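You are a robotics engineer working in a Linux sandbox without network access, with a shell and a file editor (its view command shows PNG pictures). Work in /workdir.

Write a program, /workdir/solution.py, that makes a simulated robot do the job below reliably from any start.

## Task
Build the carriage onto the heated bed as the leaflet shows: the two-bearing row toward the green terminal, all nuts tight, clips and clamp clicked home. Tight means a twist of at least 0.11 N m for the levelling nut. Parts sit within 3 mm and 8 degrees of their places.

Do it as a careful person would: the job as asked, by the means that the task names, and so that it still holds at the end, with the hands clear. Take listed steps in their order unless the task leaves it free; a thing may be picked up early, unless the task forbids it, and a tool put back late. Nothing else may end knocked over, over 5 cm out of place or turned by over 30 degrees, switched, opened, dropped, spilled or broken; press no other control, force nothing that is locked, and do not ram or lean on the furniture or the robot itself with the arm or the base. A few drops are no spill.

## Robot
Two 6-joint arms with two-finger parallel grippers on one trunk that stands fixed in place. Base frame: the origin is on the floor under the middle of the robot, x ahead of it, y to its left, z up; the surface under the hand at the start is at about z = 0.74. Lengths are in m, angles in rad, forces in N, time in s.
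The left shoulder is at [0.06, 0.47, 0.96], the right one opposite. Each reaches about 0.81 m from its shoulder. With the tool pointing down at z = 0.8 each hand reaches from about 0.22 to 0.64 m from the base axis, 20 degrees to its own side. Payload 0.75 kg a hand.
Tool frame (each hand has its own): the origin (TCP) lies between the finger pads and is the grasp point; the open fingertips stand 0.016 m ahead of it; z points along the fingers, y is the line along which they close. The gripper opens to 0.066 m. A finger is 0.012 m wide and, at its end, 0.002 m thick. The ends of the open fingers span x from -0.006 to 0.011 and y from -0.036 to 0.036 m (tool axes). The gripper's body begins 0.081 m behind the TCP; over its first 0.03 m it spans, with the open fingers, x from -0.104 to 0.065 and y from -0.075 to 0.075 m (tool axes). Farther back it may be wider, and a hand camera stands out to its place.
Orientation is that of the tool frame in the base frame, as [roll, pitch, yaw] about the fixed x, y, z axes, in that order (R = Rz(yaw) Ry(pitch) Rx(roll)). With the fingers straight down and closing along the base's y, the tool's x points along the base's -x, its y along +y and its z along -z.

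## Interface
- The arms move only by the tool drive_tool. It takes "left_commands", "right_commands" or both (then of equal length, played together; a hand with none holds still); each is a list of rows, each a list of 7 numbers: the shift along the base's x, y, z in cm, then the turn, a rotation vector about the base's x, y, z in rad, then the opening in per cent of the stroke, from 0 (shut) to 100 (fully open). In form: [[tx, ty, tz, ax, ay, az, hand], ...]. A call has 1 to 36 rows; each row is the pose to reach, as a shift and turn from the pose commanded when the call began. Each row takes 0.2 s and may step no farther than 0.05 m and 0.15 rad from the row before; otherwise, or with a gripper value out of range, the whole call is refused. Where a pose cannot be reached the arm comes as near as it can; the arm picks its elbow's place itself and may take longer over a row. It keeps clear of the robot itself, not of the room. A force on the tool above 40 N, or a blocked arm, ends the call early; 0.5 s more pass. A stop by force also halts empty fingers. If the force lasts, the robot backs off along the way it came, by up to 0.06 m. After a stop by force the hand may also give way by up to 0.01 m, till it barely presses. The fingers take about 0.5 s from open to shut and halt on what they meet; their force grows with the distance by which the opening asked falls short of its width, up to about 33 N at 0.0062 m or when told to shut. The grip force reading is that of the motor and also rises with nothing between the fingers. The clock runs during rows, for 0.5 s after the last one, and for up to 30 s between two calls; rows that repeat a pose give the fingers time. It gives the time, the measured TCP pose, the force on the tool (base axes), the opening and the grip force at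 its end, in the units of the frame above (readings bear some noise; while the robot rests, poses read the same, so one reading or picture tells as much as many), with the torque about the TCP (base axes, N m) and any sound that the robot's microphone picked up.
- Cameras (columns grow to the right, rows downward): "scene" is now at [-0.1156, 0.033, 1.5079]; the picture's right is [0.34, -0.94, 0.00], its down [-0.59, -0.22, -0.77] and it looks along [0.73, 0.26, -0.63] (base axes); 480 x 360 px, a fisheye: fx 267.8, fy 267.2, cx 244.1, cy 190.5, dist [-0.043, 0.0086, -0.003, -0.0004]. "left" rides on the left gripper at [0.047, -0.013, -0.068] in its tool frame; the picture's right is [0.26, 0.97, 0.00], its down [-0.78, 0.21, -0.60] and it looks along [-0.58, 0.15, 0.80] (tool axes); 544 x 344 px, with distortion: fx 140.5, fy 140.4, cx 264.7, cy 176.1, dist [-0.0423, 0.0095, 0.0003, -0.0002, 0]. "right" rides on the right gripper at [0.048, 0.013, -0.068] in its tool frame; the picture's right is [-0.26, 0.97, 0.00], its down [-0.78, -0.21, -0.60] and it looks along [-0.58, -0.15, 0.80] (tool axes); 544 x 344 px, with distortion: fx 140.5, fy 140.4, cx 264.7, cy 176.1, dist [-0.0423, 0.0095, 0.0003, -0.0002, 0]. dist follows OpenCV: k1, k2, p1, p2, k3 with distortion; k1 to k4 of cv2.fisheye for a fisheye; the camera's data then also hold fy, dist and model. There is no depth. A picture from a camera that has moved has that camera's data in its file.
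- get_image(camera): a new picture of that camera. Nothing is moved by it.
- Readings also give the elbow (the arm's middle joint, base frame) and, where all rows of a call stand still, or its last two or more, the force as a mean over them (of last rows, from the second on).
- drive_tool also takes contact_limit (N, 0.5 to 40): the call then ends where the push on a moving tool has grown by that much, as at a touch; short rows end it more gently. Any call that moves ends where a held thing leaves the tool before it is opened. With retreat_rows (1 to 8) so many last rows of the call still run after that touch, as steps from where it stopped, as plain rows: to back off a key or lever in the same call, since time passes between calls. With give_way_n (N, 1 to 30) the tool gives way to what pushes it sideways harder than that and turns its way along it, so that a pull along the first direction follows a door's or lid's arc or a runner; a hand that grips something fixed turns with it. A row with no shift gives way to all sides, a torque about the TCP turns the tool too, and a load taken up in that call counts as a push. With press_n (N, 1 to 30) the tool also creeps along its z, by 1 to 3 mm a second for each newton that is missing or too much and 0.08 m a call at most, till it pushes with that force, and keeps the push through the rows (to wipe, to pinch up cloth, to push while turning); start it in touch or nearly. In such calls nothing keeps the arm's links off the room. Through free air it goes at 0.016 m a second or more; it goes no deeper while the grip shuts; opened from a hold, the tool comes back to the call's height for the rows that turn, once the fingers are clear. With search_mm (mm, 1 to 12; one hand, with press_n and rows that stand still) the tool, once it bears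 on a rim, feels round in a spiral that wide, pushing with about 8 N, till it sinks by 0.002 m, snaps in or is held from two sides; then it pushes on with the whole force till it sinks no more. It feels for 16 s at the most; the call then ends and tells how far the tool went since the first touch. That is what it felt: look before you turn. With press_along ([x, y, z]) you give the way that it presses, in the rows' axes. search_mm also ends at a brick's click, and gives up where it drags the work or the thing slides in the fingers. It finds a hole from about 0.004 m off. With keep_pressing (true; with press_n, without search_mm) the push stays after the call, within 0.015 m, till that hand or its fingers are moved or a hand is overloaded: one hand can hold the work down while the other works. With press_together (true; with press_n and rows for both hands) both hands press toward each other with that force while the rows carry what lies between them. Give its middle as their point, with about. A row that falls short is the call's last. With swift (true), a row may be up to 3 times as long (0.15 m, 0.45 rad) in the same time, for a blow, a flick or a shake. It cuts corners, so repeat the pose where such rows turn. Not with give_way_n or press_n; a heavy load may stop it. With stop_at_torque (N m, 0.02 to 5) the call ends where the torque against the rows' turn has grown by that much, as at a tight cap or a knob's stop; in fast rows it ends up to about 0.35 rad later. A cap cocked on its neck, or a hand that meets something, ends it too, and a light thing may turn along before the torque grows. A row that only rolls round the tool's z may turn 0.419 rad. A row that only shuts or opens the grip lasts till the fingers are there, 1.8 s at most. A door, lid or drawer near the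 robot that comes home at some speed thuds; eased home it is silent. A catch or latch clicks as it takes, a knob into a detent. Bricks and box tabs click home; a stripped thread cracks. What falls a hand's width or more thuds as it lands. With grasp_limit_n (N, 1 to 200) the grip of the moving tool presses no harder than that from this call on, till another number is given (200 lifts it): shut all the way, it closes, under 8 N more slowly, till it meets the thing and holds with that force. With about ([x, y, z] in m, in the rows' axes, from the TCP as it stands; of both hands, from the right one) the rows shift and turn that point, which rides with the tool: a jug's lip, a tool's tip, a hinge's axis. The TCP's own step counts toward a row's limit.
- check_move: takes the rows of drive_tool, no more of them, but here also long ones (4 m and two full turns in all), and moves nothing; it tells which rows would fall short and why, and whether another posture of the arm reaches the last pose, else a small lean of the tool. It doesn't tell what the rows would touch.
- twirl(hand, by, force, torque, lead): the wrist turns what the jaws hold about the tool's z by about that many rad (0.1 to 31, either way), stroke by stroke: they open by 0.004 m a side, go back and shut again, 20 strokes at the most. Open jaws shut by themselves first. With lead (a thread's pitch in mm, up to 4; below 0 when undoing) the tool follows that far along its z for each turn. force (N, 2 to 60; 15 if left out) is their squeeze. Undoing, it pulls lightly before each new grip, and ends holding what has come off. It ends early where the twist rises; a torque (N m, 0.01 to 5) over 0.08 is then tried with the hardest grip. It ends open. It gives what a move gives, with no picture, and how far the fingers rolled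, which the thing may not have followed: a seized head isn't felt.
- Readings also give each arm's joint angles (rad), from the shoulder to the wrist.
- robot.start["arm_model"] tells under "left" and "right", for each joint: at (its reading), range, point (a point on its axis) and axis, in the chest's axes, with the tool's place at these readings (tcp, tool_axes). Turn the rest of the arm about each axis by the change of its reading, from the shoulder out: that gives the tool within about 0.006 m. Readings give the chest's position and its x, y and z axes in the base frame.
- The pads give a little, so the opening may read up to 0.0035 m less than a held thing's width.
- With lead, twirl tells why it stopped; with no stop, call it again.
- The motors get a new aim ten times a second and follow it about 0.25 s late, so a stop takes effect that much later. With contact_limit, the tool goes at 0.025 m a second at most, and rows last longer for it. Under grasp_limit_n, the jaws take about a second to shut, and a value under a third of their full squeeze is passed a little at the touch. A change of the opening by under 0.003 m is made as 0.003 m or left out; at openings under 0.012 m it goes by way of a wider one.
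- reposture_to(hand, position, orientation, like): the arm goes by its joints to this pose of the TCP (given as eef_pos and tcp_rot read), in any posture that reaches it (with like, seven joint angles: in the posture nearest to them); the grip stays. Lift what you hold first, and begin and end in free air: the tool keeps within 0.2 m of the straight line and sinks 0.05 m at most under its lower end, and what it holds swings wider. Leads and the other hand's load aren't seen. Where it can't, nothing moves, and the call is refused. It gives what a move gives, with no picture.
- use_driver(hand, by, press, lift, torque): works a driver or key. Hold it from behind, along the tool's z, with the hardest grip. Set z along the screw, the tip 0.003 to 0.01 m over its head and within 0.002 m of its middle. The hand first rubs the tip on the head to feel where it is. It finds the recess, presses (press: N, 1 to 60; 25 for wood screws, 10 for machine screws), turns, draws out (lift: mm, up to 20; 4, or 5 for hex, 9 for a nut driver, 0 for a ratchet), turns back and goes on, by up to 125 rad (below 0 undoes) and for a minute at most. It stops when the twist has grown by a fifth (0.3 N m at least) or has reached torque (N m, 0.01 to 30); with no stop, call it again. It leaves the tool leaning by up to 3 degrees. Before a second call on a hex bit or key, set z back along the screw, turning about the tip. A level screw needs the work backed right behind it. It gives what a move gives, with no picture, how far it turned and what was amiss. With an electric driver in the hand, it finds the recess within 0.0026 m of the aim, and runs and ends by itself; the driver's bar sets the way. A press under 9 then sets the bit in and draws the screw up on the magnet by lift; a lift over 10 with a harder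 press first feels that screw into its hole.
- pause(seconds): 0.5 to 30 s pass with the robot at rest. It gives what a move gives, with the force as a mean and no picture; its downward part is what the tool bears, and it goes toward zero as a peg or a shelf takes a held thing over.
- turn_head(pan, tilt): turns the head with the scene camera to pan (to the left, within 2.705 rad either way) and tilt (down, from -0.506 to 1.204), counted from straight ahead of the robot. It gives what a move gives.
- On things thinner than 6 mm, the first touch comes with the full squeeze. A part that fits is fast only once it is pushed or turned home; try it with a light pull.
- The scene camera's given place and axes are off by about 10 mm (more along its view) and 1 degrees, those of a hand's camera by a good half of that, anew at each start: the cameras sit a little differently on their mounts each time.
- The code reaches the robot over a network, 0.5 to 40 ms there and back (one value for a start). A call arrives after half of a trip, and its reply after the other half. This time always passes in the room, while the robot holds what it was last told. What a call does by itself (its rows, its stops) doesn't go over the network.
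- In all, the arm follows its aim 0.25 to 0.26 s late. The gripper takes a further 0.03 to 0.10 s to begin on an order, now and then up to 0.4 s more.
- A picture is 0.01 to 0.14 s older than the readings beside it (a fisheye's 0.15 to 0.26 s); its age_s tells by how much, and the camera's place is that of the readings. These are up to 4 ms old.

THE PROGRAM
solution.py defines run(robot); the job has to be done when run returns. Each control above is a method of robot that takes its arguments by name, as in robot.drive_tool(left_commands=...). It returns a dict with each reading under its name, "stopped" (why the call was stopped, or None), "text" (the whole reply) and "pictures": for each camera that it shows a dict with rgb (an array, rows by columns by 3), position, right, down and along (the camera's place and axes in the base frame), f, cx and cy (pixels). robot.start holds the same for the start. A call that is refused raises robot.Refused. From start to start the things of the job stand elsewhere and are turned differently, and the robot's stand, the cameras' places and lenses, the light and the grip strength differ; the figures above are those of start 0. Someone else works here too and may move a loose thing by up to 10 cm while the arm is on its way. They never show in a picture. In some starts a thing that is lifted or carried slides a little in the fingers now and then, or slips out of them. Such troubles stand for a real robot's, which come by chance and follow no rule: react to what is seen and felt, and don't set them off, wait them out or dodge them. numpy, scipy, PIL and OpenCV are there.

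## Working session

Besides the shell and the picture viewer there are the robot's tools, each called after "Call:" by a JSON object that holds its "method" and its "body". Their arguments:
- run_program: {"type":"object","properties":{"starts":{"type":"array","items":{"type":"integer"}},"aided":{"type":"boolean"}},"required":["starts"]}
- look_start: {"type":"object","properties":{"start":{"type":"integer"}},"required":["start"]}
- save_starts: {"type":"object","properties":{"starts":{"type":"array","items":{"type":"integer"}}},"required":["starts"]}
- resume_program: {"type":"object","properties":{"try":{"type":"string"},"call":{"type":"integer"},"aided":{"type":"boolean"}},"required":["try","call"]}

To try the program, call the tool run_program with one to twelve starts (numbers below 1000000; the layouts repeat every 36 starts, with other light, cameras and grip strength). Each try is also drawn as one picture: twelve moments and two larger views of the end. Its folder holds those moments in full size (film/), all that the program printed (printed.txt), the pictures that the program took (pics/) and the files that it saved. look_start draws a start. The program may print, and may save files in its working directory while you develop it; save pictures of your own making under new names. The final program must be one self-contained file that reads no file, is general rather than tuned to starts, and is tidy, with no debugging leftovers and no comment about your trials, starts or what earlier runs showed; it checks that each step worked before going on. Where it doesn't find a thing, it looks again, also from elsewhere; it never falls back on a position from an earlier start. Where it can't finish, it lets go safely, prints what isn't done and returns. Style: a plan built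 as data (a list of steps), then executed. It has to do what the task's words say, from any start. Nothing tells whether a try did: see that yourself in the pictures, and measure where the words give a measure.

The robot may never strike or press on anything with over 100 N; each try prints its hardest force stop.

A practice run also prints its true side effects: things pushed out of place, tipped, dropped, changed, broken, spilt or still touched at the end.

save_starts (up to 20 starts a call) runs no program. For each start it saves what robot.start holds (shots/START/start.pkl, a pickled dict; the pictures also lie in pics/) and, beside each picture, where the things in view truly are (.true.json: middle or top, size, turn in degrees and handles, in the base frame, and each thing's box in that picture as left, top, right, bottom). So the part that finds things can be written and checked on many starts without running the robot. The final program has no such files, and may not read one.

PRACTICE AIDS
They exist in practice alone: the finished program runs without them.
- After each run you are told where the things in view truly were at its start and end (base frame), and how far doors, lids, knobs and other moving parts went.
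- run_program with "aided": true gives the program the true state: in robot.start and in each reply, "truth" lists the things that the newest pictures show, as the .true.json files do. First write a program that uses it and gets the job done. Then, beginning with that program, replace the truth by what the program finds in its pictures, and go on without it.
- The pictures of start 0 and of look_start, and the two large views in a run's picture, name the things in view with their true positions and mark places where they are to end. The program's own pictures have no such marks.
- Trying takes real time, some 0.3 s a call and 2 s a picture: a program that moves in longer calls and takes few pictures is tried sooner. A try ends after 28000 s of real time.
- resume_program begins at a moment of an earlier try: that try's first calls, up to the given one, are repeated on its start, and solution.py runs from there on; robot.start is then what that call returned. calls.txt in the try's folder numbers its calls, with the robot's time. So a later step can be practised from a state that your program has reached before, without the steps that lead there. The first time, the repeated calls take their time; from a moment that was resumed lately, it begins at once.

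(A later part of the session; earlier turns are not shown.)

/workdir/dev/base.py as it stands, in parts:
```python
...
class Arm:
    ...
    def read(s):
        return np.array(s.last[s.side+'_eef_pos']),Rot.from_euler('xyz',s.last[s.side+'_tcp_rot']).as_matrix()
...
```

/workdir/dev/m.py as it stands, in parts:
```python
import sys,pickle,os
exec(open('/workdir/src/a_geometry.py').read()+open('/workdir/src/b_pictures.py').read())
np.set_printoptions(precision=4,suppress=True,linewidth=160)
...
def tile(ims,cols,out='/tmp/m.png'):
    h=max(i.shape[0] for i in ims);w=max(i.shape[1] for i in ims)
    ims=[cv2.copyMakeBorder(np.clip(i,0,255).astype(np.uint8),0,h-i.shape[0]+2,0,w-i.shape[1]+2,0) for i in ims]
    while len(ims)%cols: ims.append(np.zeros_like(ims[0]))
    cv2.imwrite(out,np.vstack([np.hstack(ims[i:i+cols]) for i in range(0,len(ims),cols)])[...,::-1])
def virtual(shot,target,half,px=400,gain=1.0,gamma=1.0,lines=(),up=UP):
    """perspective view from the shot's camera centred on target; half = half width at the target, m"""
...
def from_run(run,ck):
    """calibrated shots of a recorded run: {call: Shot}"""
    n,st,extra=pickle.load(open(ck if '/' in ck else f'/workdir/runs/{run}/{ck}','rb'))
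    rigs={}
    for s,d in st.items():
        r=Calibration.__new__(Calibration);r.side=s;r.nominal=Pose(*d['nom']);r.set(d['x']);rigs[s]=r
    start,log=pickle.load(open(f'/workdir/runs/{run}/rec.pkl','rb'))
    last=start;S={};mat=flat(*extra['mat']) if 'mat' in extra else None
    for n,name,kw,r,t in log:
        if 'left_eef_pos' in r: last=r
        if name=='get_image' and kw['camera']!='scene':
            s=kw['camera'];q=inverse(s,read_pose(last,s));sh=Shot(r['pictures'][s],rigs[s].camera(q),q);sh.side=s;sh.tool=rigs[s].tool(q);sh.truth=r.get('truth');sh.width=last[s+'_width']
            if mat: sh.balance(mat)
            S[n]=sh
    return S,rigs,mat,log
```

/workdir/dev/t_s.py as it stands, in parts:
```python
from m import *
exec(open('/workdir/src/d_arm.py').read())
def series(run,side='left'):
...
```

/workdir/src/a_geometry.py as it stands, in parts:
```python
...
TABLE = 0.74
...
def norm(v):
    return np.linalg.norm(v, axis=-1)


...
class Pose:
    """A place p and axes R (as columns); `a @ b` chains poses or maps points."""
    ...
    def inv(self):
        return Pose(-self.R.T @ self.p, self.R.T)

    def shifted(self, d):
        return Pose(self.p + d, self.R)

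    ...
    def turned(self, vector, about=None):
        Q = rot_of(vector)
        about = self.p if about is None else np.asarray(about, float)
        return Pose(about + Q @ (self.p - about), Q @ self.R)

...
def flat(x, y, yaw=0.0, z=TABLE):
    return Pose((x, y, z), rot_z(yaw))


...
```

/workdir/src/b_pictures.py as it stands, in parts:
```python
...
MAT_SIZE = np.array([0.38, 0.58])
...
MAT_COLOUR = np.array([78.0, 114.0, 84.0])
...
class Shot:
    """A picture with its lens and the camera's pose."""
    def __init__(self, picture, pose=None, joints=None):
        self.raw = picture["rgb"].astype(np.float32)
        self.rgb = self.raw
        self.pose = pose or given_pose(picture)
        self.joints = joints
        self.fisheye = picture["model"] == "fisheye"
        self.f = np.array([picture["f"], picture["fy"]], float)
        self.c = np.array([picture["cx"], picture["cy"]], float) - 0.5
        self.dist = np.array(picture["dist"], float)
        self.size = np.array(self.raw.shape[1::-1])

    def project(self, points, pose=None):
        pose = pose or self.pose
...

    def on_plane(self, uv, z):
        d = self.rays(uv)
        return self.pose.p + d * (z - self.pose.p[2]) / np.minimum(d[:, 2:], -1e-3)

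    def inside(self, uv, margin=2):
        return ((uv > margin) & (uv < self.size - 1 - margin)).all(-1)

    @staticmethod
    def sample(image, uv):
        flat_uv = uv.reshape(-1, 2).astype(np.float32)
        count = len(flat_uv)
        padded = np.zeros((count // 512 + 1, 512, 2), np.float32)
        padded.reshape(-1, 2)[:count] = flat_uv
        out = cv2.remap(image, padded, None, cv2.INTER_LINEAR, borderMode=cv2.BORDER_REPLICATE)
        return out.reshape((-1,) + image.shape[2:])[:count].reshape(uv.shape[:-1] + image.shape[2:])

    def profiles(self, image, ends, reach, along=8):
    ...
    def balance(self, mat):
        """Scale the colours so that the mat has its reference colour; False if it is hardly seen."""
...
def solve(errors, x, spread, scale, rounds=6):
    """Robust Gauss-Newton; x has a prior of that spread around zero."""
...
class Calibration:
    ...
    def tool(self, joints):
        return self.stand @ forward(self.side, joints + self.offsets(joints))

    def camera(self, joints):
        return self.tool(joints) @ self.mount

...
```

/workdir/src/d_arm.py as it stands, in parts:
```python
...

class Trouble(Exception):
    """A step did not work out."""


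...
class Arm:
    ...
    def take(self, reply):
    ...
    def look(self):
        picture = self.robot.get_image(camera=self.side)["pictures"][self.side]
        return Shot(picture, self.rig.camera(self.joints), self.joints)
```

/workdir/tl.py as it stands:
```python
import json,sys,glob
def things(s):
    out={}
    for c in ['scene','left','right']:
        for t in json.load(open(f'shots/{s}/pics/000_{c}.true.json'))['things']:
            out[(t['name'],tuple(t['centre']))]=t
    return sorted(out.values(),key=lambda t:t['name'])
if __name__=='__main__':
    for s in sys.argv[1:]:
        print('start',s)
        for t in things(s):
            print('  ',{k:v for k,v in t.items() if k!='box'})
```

View /tmp/m.png

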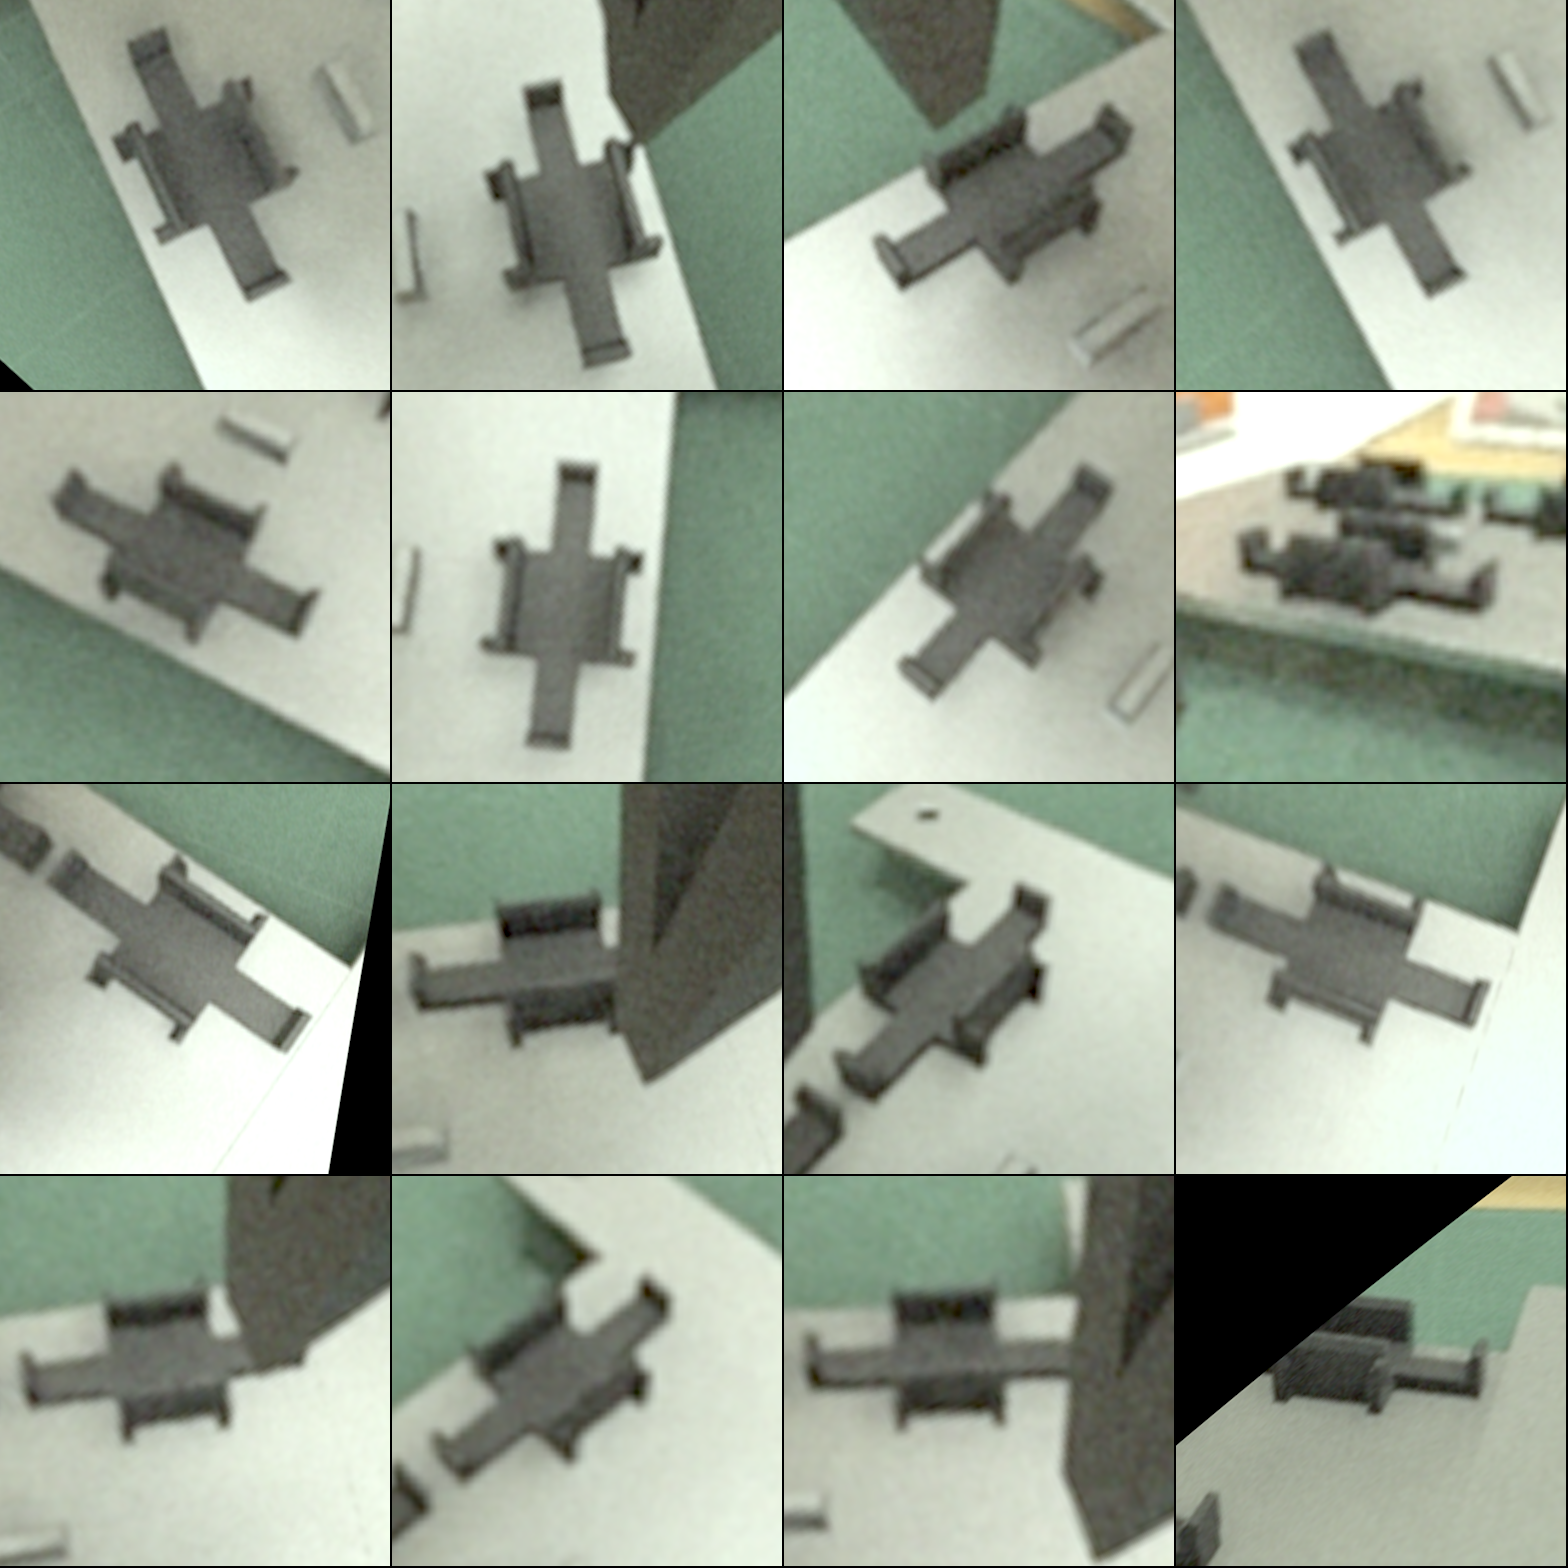

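```bash
cd /workdir && cat > src/c_parts.py <<'EOF'
# ---------------------------------------------------------------- shapes of the small parts

def prism(section, low, high, axis=2, tone=1.0):
    """Faces (corners in mm, tone) of an anticlockwise section drawn out along an axis."""
    rings = [np.roll(np.c_[section, np.full(len(section), z)], axis + 1, 1) for z in (low, high)]
    sides = [np.array([rings[0][i - 1], rings[0][i], rings[1][i], rings[1][i - 1]]) for i in range(len(section))]
    return [(face, tone) for face in [rings[0][::-1], rings[1]] + sides]


def disc(radius, count=16, lobes=0.0):
    a = np.arange(count) * 2 * np.pi / count
    return np.c_[np.cos(a), np.sin(a)] * (radius + lobes * np.cos(12 * a))[:, None]


def rectangle(x0, x1, y0, y1):
    return np.array([[x0, y0], [x1, y0], [x1, y1], [x0, y1]], float)


def cloud(faces, step=3.0):
    """Points (m) along the faces' edges and diagonals."""
    lines = [(a, b) for face, _ in faces for i, a in enumerate(face) for b in (face[i - 1], face.mean(0))]
    points = np.concatenate([np.linspace(a, b, int(norm(b - a) / step) + 2) for a, b in lines])
    return points[np.unique(np.round(points / step * 1.5), axis=0, return_index=True)[1]] / 1000


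def redness(rgb):
    return rgb[..., 0] - 1.35 * rgb[..., 1]


def tealness(rgb):
    return np.minimum(rgb[..., 2] - 1.4 * rgb[..., 0], 4 * rgb[..., 1] - 3.6 * rgb[..., 2])


def yellowness(rgb):
    return np.minimum(rgb[..., 0], 1.1 * rgb[..., 1]) - 2.6 * rgb[..., 2] - 10


def steeliness(rgb):
    return np.minimum(8 * (rgb[..., 2] - 0.86 * rgb[..., 1]), 8 * (rgb[..., 0] - 0.76 * rgb[..., 1])).clip(None, 60)


class Kind:
    """A kind of small part: its faces and colour, and the ways it can lie on the table."""

    def __init__(self, name, count, colour, faces, marks, rests):
        self.name, self.count, self.colour = name, count, colour
        self.points = cloud(faces)
        self.radius = norm(self.points).max()
        self.rests = [Pose((0, 0, TABLE - (self.points @ R[2]).min()), R) for R in map(rot_of, rests)]
        self.layers = np.r_[np.zeros(len(faces)), np.ones(len(marks))]
        faces, self.tones = zip(*(faces + marks))
        self.corners = np.concatenate(faces) / 1000
        self.splits = np.cumsum([len(face) for face in faces])[:-1]
        self.middles = np.array([face.mean(0) for face in faces]) / 1000
        normals = np.array([np.cross(face, np.roll(face, -1, 0)).sum(0) for face in faces])
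        self.normals = normals / norm(normals)[:, None]

    def draw(self, shot, pose, corner, size, fine=4):
        """The part in a window of a picture: per pixel its cover, and its cover times its normal."""
        rays = self.middles - pose.inv() @ shot.pose.p
        uv = np.round(((shot.project(pose @ self.corners) - corner + 0.5) * fine - 0.5) * 16).astype(np.int32)
        outlines = np.split(uv, self.splits)
        labels = np.zeros((size[1] * fine, size[0] * fine), np.uint8)
        for i in np.argsort(self.layers - norm(rays)):
            if rays[i] @ self.normals[i] < 0:
                cv2.fillPoly(labels, [outlines[i]], int(i) + 1, cv2.LINE_8, 4)
        paints = np.zeros((len(rays) + 1, 4), np.float32)
        paints[1:] = np.c_[np.ones(len(rays)), self.normals] * np.array(self.tones)[:, None]
        return cv2.resize(paints.take(labels, 0), tuple(size), interpolation=cv2.INTER_AREA)


QUARTER = np.pi / 2
CLIP_SECTION = np.array([[14.5, -12], [14.5, 12], [-14.5, 12], [-14.5, -12], [-13, -12], [-11, -10], [-11, 8],
                         [11, 8], [11, -10], [13, -12]])
SPACER = Kind("spacer", 4, redness, prism(disc(7.5), -9, 9), prism(disc(2.75, 8), -9, 9, tone=0.1)[:2],
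              [(0, 0, 0), (0, QUARTER, 0)])
NUT = Kind("nut", 4, redness, prism(disc(7), -8.5, -1.5) + prism(disc(18.9, 24), -1.5, 8.5),
           prism(disc(4, 8), -8.5, 8.5, tone=0.0)[:2], [(0, 0, 0), (0, np.pi, 0)])
BEARING = Kind("bearing", 3, steeliness, prism(disc(7.5), -22.5, 22.5, 0), prism(disc(6, 8), -22.5, 22.5, 0, 0.0)[:2],
               [(0, 0, 0), (0, QUARTER, 0)])
CLIP = Kind("clip", 3, tealness, prism(CLIP_SECTION, -7, 7, 0), [],
            [(0, QUARTER, 0), (0, 0, 0), (0, np.pi, 0), (QUARTER, 0, 0)])
CLAMP = Kind("clamp", 1, yellowness, prism(rectangle(-15, 15, -6, 6), -9, 9),
             prism(rectangle(-9, 9, -3.5, 3.5), -9, 0, tone=0.4)[:1] + prism(rectangle(-15, 15, -1.5, 1.5), 0, 9, tone=0.4)[1:2]
             + prism(rectangle(-1.5, 1.5, 2, 9), -15, 15, 0, 0.4)[:2],
             [(QUARTER, 0, 0), (0, 0, 0), (0, np.pi, 0), (0, QUARTER, 0)])
KINDS = [NUT, SPACER, CLIP, CLAMP, BEARING]


# ---------------------------------------------------------------- finding the small parts

class Window:
    """The surroundings of a part in one picture, to be compared with drawings of it."""

    def __init__(self, kind, shot, pose, blur, margin):
        uv = shot.project(pose @ kind.corners)
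        margin = int(margin * shot.f[0] / norm(pose.p - shot.pose.p) + 3)
        self.kind, self.shot, self.blur = kind, shot, blur
        self.corner = np.clip(np.floor(uv.min(0)) - margin, 0, shot.size - 4).astype(int)
        end = np.clip(np.ceil(uv.max(0)) + margin + 1, self.corner + 4, shot.size).astype(int)
        self.size, cut = end - self.corner, np.s_[self.corner[1]:end[1], self.corner[0]:end[0]]
        score = np.maximum(kind.colour(shot.rgb[cut]), 0)
        near = np.zeros(score.shape, np.uint8)
        hull = cv2.convexHull(np.round(uv - self.corner).astype(np.int32))
        cv2.fillConvexPoly(near, hull, 1)
        inner = near > 0
        cv2.polylines(near, [hull], True, 1, 2 * margin)
        seen = ~shot.hidden[cut] | (cv2.erode(score, np.ones((3, 3))) > 12)
        self.shown = (seen & inner).sum() / max(cv2.contourArea(hull), inner.sum(), 1)
        self.used = seen & (near > 0)
        self.score = cv2.GaussianBlur(score, (0, 0), np.sqrt(blur ** 2 - 0.45))[self.used]
        self.scale = np.sqrt((self.score ** 2).sum()) + 5 * np.sqrt(self.used.sum()) + 1

    def errors(self, pose):
        drawn = self.kind.draw(self.shot, pose, self.corner, self.size)
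        A = cv2.GaussianBlur(drawn, (0, 0), self.blur)[self.used].astype(float)
        ridge = np.diag([1e-6, 0.02, 0.02, 0.02]) * ((A[:, 0] ** 2).sum() + 1)
        return (A @ np.linalg.solve(A.T @ A + ridge, A.T @ self.score) - self.score) / self.scale

    def agreement(self, pose):
        return ((self.score ** 2).sum() / self.scale ** 2 - (self.errors(pose) ** 2).sum()) \
            / max((self.score ** 2).sum() / self.scale ** 2, 0.35)


def match(kind, shots, pose, motions, stages=((2.0, 0.008), (1.2, 0.005), (0.8, 0.003), (0.8, 0.003))):
    """Move the pose by the motions (rows of shift and turn) until the drawn part fits; gives it and the fit, 0 to 1."""
    def moved(x):
        twist = x @ motions
        return pose.turned(twist[3:]).shifted(twist[:3])

    windows = []
    for blur, margin in stages:
        windows = [w for w in (Window(kind, s, pose, blur, margin) for s in shots) if w.shown > 0.3]
        if not windows:
            return pose, 0.0

        def errors(x):
            return np.concatenate([w.errors(moved(x)) for w in windows])

        steps = np.eye(len(motions)) * 0.0005 * blur / (norm(motions[:, :3]) + kind.radius * norm(motions[:, 3:]))
        J = np.stack([(errors(e) - errors(-e)) / 2 for e in steps], 1)
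        x = np.linalg.solve(J.T @ J + 1e-5 * np.eye(len(steps)), -J.T @ errors(0 * steps[0]))
        pose = moved(np.clip(x, -4, 4) @ steps)
    return pose, np.median([w.agreement(pose) for w in windows])


def clearest(shots, point, radius, count, farthest=0.3):
    """The nearest pictures that show a ball round the point."""
    ball = point + radius * np.r_[np.eye(3), -np.eye(3)[:2], np.zeros((1, 3))]
    near = [s for s in shots if norm(s.pose.p - point) < farthest and s.shows(ball).all()]
    return sorted(near, key=lambda s: norm(s.pose.p - point))[:count]


def on_table_motions(kind, pose):
    spins = kind in (SPACER, NUT) and abs(pose.R[2, 2]) > 0.9 or kind is BEARING and abs(pose.R[2, 0]) > 0.9
    return np.eye(6)[[0, 1] if spins else [0, 1, 5]]


def recognise(kind, shots, spot, rests):
    """The best fitting pose of a part near a spot, and its fit."""
    shots = clearest(shots, np.r_[spot, rests[0].p[2]], 0.7 * kind.radius, 4)
    if not shots:
        return None, 0.0
    tried = []
    for rest in rests:
        turns = 1 if len(on_table_motions(kind, rest)) == 2 else 16
        poses = [flat(*spot, a, 0) @ rest for a in np.arange(turns) * 2 * np.pi / turns]
        windows = [Window(kind, s, poses[0], 1.5, 0.012) for s in shots]
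        poses.sort(key=lambda pose: -sum(w.agreement(pose) for w in windows))
        tried += [match(kind, shots, pose, on_table_motions(kind, rest)) for pose in poses[:4]]
    return max(tried, key=lambda t: t[1])


class Map:
    """A grid over the table, for pictures laid flat on a level plane."""

    STEP = 0.002
    X, Y = np.meshgrid(np.arange(0.16, 0.84, STEP), np.arange(-0.56, 0.56, STEP), indexing="ij")
    XY = np.dstack([X, Y])

    @staticmethod
    def mosaic(shots, z, farthest=0.3):
        """Each cell's median colour over the pictures that show it; the mat's colour where none does."""
        points, layers = np.dstack([Map.XY, 0 * Map.X + z]), []
        for shot in shots:
            near = norm(points - shot.pose.p) < min(farthest, 2.2 * (shot.pose.p[2] - z))
            near[near] = shot.shows(points[near])
            layers.append(np.full(points.shape, 999, np.float32))
            layers[-1][near] = shot.sample(shot.rgb, shot.project(points[near]))
        layers = np.sort(layers, 0)
        count = (layers < 999).sum(0)[None]
        middle = sum(np.take_along_axis(layers, i, 0)[0] for i in ((count - 1) // 2, count // 2)) / 2
        return np.where(count[0] > 0, middle, MAT_COLOUR).astype(np.float32), count[0, ..., 0] > 0


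def find_parts(kind, shots, mosaic, region, known, rests=None, least=0.8):
    """Poses of the parts of a kind that lie in a region of the map, apart from known ones; best first."""
    blobs = cv2.GaussianBlur(np.clip(kind.colour(mosaic), 0, 30), (0, 0), 0.55 * kind.radius / Map.STEP) * region
    for point, radius in known:
        blobs[norm(Map.XY - point[:2]) < radius] = 0
    found = []
    for _ in range(kind.count + 6):
        if blobs.max() < (14 if kind is NUT else 2.5):
            break
        spot = Map.XY.reshape(-1, 2)[np.argmax(blobs)]
        blobs[norm(Map.XY - spot) < 1.5 * kind.radius] = 0
        pose, fit = recognise(kind, shots, spot, rests or kind.rests[:1])
        if fit > least and all(norm((pose.p - other.p)[:2]) > 0.8 * kind.radius for other, _ in found):
            found.append((pose, fit))
    return sorted(found, key=lambda t: -t[1])
EOF
python3 - <<'EOF'
import re
p='/workdir/src/b_pictures.py';s=open(p).read()
s=s.replace('''        self.size = np.array(self.raw.shape[1::-1])
''','''        self.size = np.array(self.raw.shape[1::-1])
        self.hidden = np.zeros(self.raw.shape[:2], bool)
''')
s=s.replace('''    @staticmethod
    def sample(''','''    def hide(self, points):
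        """Mark what a convex body covers."""
        points = points[((points - self.pose.p) @ self.pose.R)[:, 2] > 0.004]
        mask, hull = self.hidden.astype(np.uint8), cv2.convexHull(np.round(self.project(points)).astype(np.int32))
        self.hidden = cv2.polylines(cv2.fillConvexPoly(mask, hull, 1), [hull], True, 1, 5) > 0

    def shows(self, points):
        uv = self.project(points)
        u, v = np.moveaxis(np.clip(np.round(uv), 0, self.size - 1).astype(int), -1, 0)
        return self.inside(uv) & ~self.hidden[v, u] & ((points - self.pose.p) @ self.pose.R[:, 2] > 0.01)

    @staticmethod
    def sample(''')
open(p,'w').write(s)
p='/workdir/src/d_arm.py';s=open(p).read()
s=s.replace('''class Trouble(''','''FINGER = np.array([[16, -3, 9, 2], [0, -11, 11, 8], [-20, -18, 15, 16.5], [-48, -26, 26, 25], [-76, -28, 28, 30]])


def finger(opening, sign):
    """Points on a finger's edges in the tool's frame; FINGER holds z, least x, greatest x and thickness in mm."""
    z = np.arange(16, -77, -4.0)
    x0, x1, thick = (np.interp(-z, -FINGER[:, 0], FINGER[:, i]) for i in (1, 2, 3))
    return np.concatenate([np.c_[x0 + a * (x1 - x0), sign * (500 * opening + b * thick), z]
                           for a in (0, 0.25, 0.5, 0.75, 1) for b in (0, 1)]) / 1000


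class Trouble(''')
s=s.replace('''        return Shot(picture, self.rig.camera(self.joints), self.joints)''','''        shot = Shot(picture, self.rig.camera(self.joints), self.joints)
        for sign in (-1, 1):
            shot.hide(self.pose @ finger(self.width, sign))
        return shot''')
open(p,'w').write(s)
p='/workdir/dev/m.py';s=open(p).read()
s=s.replace("exec(open('/workdir/src/a_geometry.py').read()+open('/workdir/src/b_pictures.py').read())","import glob\nfor _f in sorted(glob.glob('/workdir/src/*.py')): exec(compile(open(_f).read(),_f,'exec'))")
s=s.replace("            if mat: sh.balance(mat)\n","            if mat: sh.balance(mat)\n            for sg in(-1,1): sh.hide(sh.tool@finger(sh.width,sg))\n")
open(p,'w').write(s)
EOF
cd dev && cat > t_p.py <<'EOF'
from m import *
import time
sys.path.insert(0,'/workdir');os.chdir('/workdir')
from tl import things
ims=[]
for st in (0,1,7,10,13,20):
    S,rigs,mat,log=from_run(f'014_start{st}','ck_cal.pkl');A=[s for n,s in S.items() if n<58];T=things(st)
    t0=time.time();mos,seen=Map.mosaic(A,0.75);t1=time.time()
    loc=mat.inv()@np.dstack([Map.XY,0*Map.X+TABLE]);region=(np.abs(loc[...,:2]-MAT_SIZE/2)<MAT_SIZE/2+0.045).all(-1)
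    known=[];print('start',st,round(t1-t0,1))
    for k in KINDS:
        t0=time.time();F=find_parts(k,A,mos,region,known if k is SPACER else [],least=0.3)
        out=[]
        for p,f in F:
            tt=[t for t in T if k.name in t['name'].split()[-1]];e=min([np.array(t['centre'])-p.p for t in tt],key=norm) if tt else np.ones(3)
            out.append(f'{f:.2f}'+(str((e[:2]*1000).round().astype(int)) if norm(e)<0.015 else '@'+str(p.p[:2].round(2))))
        print('  ',k.name,*out,f'{time.time()-t0:.1f}s')
        if k is NUT: known=[(p.p,0.028) for p,f in F if f>0.8]
    ims.append(mos[::-1,::-1])
tile(ims,3)
EOF
python3 t_p.py
```

```text
start 0 0.5
   nut 0.99[-7 -3] 0.98[-6 -2] 0.98[-6 -5] 0.1s
   spacer 0.90[-5 -3] 0.89[-5 -2] 0.87[-3 -2] 0.85[-5 -4] 0.61@[ 0.62 -0.19] 0.45@[ 0.7  -0.06] 0.44@[ 0.72 -0.02] 0.2s
   clip 0.95[-4 -3] 0.74[-11  -6] 0.58[-8 -1] 0.38@[0.36 0.14] 0.6s
   clamp 0.89@[0.4  0.03] 0.1s
   bearing 0.70@[ 0.52 -0.29] 0.64@[ 0.46 -0.29] 0.63@[ 0.34 -0.3 ] 0.62@[ 0.62 -0.3 ] 0.62@[ 0.58 -0.29] 0.61@[ 0.38 -0.3 ] 0.57@[ 0.41 -0.3 ] 0.56@[ 0.65 -0.3 ] 0.38@[0.71 0.38] 0.9s
start 1 0.4
   nut 0.98[0 4] 0.98[2 4] 0.97[1 5] 0.97[1 6] 0.2s
   spacer 0.90[0 5] 0.89[-1  4] 0.87[-1  5] 0.86[-2  5] 0.77@[ 0.64 -0.18] 0.62@[ 0.57 -0.12] 0.51@[ 0.56 -0.14] 0.46@[ 0.55 -0.15] 0.43@[ 0.61 -0.17] 0.3s
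   clip 0.92[0 5] 0.88[4 5] 0.84[1 1] 0.53@[0.31 0.27] 0.40@[ 0.65 -0.1 ] 0.31@[ 0.63 -0.14] 0.8s
   clamp 0.67@[0.33 0.01] 0.2s
   bearing 0.66@[ 0.33 -0.2 ] 0.62@[ 0.51 -0.2 ] 0.62@[ 0.57 -0.2 ] 0.60@[ 0.38 -0.2 ] 0.58@[ 0.46 -0.2 ] 0.57@[ 0.42 -0.2 ] 0.39@[ 0.6  -0.21] 0.38@[0.55 0.47] 0.35@[ 0.31 -0.2 ] 1.2s
start 7 0.4
   nut 0.98[ 5 -1] 0.98[8 1] 0.98[6 0] 0.97[7 0] 0.1s
   spacer 0.92[4 0] 0.89[ 4 -1] 0.89@[ 0.71 -0.09] 0.87[ 4 -1] 0.86[ 4 -1] 0.73@[ 0.64 -0.15] 0.58@[ 0.63 -0.16] 0.53@[ 0.54 -0.2 ] 0.48@[ 0.54 -0.18] 0.48@[ 0.62 -0.18] 0.2s
   clip 0.96[3 0] 0.94[5 0] 0.88[5 0] 0.65@[ 0.29 -0.06] 0.5s
   clamp 0.86@[0.35 0.21] 0.1s
   bearing 0.70@[ 0.5 -0.3] 0.65@[ 0.41 -0.3 ] 0.65@[ 0.37 -0.3 ] 0.64@[ 0.6 -0.3] 0.63@[ 0.33 -0.3 ] 0.63@[ 0.44 -0.3 ] 0.61@[ 0.57 -0.3 ] 0.55@[ 0.63 -0.3 ] 0.43@[ 0.53 -0.29] 1.0s
start 10 0.4
   nut 0.99[4 0] 0.99[3 1] 0.98[4 1] 0.97[5 0] 0.1s
   spacer 0.91[5 1] 0.86[5 2] 0.85[5 1] 0.82[4 1] 0.56@[ 0.59 -0.3 ] 0.47@[ 0.62 -0.22] 0.46@[ 0.59 -0.31] 0.44@[ 0.55 -0.2 ] 0.2s
   clip 0.96[5 1] 0.91[4 2] 0.62[11 -1] 0.35@[ 0.42 -0.05] 0.5s
   clamp 0.0s
   bearing 0.68@[ 0.51 -0.35] 0.66@[ 0.45 -0.35] 0.64@[0.28 0.31] 0.63@[ 0.33 -0.35] 0.62@[ 0.38 -0.35] 0.54@[0.31 0.32] 0.53@[0.34 0.32] 0.51@[0.43 0.32] 0.48@[0.4  0.32] 1.1s
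start 13 0.4
   nut 0.98[5 3] 0.98[5 4] 0.97[5 4] 0.1s
   spacer 0.94[4 3] 0.87[4 3] 0.87[4 4] 0.85[2 4] 0.71@[ 0.68 -0.15] 0.56@[ 0.6  -0.11] 0.53@[ 0.59 -0.14] 0.49@[ 0.6  -0.13] 0.46@[ 0.68 -0.14] 0.46@[ 0.56 -0.2 ] 0.2s
   clip 0.94@[0.43 0.33] 0.93[3 3] 0.93[5 4] 0.63@[0.43 0.31] 0.5s
   clamp 0.41[6 4] 0.1s
   bearing 0.65@[ 0.49 -0.25] 0.64@[ 0.52 -0.25] 0.62@[ 0.43 -0.25] 0.60@[ 0.37 -0.25] 0.60@[ 0.6  -0.26] 0.60@[ 0.57 -0.25] 0.54@[0.57 0.42] 0.47@[0.54 0.42] 0.44@[0.6  0.42] 0.9s
start 20 0.4
   nut 0.99[-1 -1] 0.98[ 0 -1] 0.98[ 0 -1] 0.97[-1 -1] 0.1s
   spacer 0.91[-1  0] 0.90[-1  0] 0.86@[ 0.67 -0.32] 0.85[0 0] 0.83[0 0] 0.58@[ 0.59 -0.27] 0.48@[ 0.55 -0.34] 0.48@[ 0.42 -0.37] 0.47@[ 0.6  -0.26] 0.41@[ 0.53 -0.25] 0.2s
   clip 0.95[0 0] 0.94[-1  0] 0.91[0 1] 0.46@[ 0.44 -0.24] 0.6s
   clamp 0.62@[ 0.31 -0.02] 0.1s
   bearing 0.72@[ 0.52 -0.4 ] 0.69@[ 0.46 -0.4 ] 0.67@[ 0.4 -0.4] 0.67@[ 0.28 -0.4 ] 0.65@[ 0.59 -0.4 ] 0.64@[ 0.34 -0.4 ] 0.63@[ 0.56 -0.4 ] 0.57@[0.47 0.09] 0.53@[0.25 0.27] 0.9s
```

View /tmp/m.png

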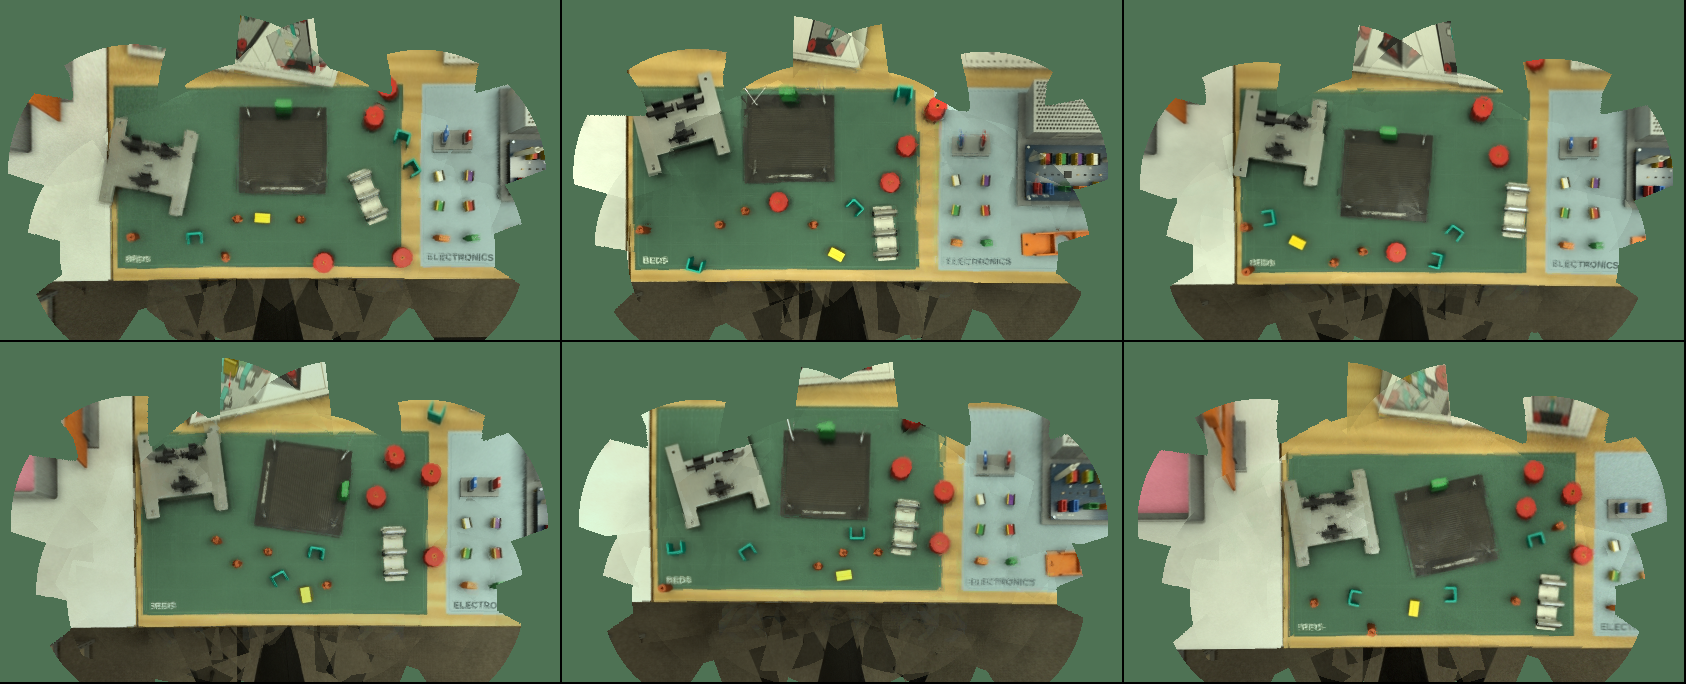

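```bash
cd /workdir/dev && cat > t_c.py <<'EOF'
from m import *
CL={0:(0.40,0.03),1:(0.33,0.01),7:(0.35,0.21),10:(0.335,-0.05),13:(0.372,-0.006),20:(0.31,-0.02)}
ims=[]
for st in (0,1,7,10,13,20):
    S,rigs,mat,log=from_run(f'014_start{st}','ck_cal.pkl');A=[s for n,s in S.items() if n<58]
    c=np.r_[CL[st],0.746]
    for side in('left','right'):
        sh=[s for s in A if s.side==side];out=f'{st} {side[0]}'
        B=clearest(sh,c,0.015,4)
        C=np.concatenate([s.sample(s.rgb,s.project(c+np.random.uniform(-1,1,(600,3))*[0.018,0.018,0.005])) for s in B]);r,g,b=C.T
        C=C[(r>0.85*g)&(b<0.55*g)&(g>60)];hi=C[:,0]>np.percentile(C[:,0],60);lo=C[:,0]<np.percentile(C[:,0],25)
        out+=f' clamp {np.median(C[hi],0).round(0)} {np.median(C[lo],0).round(0)}'
        P=mat@np.c_[np.full(200,-0.012),np.linspace(0,0.58,200),np.zeros(200)]
        W=np.concatenate([s.sample(s.rgb,s.project(P[s.shows(P)&(norm(P-s.pose.p)<0.25)])) for s in sh]);W=W[W[:,0]>120]
        out+=f' wood {np.median(W,0).round(0)} b/r {np.percentile(W[:,2]/W[:,0],[2,50]).round(2)} r/g {np.percentile(W[:,0]/W[:,1],[50,98]).round(2)}'
        print(out)
        ims+=[virtual(s,c,0.028,200) for s in (B+B)[:4]]
tile(ims,8)
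EOF
python3 t_c.py
```

```text
0 l clamp [238. 230.  48.] [124. 127.  43.] wood [208. 183. 103.] b/r [0.44 0.5 ] r/g [1.14 1.17]
0 r clamp [251. 241.  61.] [99. 97. 24.] wood [210. 184. 110.] b/r [0.35 0.53] r/g [1.13 2.25]
1 l clamp [273. 266.  79.] [95. 97. 28.] wood [227. 200. 119.] b/r [0.45 0.52] r/g [1.13 1.17]
1 r clamp [261. 253.  81.] [90. 89. 16.] wood [226. 198. 118.] b/r [0.5  0.53] r/g [1.13 1.16]
7 l clamp [263. 246.  66.] [135. 138.  48.] wood [218. 190. 107.] b/r [0.44 0.51] r/g [1.14 1.18]Traceback (most recent call last):
  File "/workdir/dev/t_c.py", line 10, in <module>
    C=np.concatenate([s.sample(s.rgb,s.project(c+np.random.uniform(-1,1,(600,3))*[0.018,0.018,0.005])) for s in B]);r,g,b=C.T
ValueError: need at least one array to concatenate
```

View /tmp/m.png

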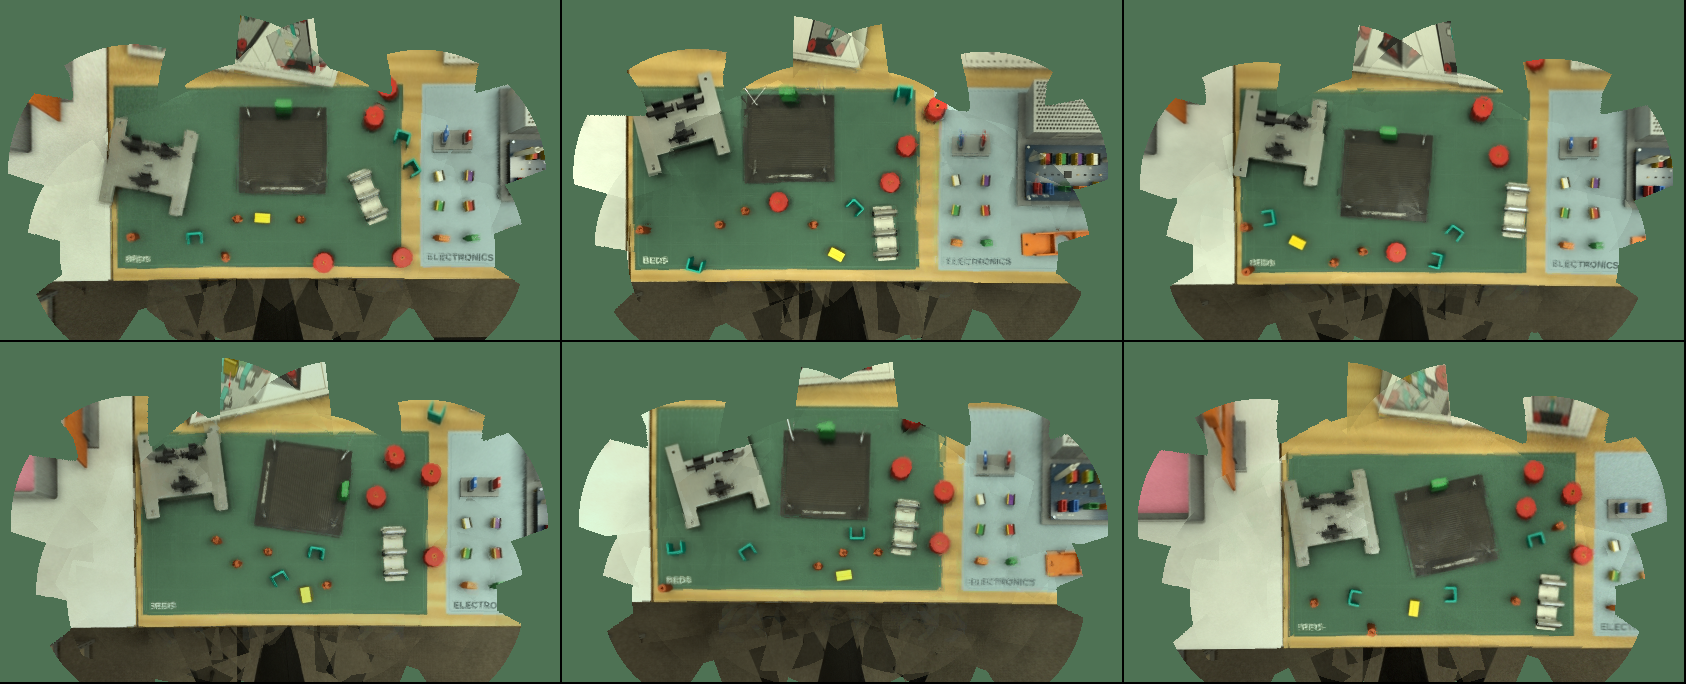

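```bash
cd /workdir/dev && cat > t_c.py <<'EOF'
from m import *
CL={0:(0.40,0.03),1:(0.33,0.01),7:(0.35,0.21),10:(0.335,-0.05),13:(0.372,-0.006),20:(0.31,-0.02)}
ims=[]
for st in (0,1,7,10,13,20):
    S,rigs,mat,log=from_run(f'014_start{st}','ck_cal.pkl');A=[s for n,s in S.items() if n<58]
    c=np.r_[CL[st],0.746]
    B=clearest(A,c,0.015,8)
    ims+=[virtual(s,c,0.028,200) for s in (B+B+B)[:8]]
tile(ims,8)
EOF
python3 t_c.py
```

```text
(no output)
```

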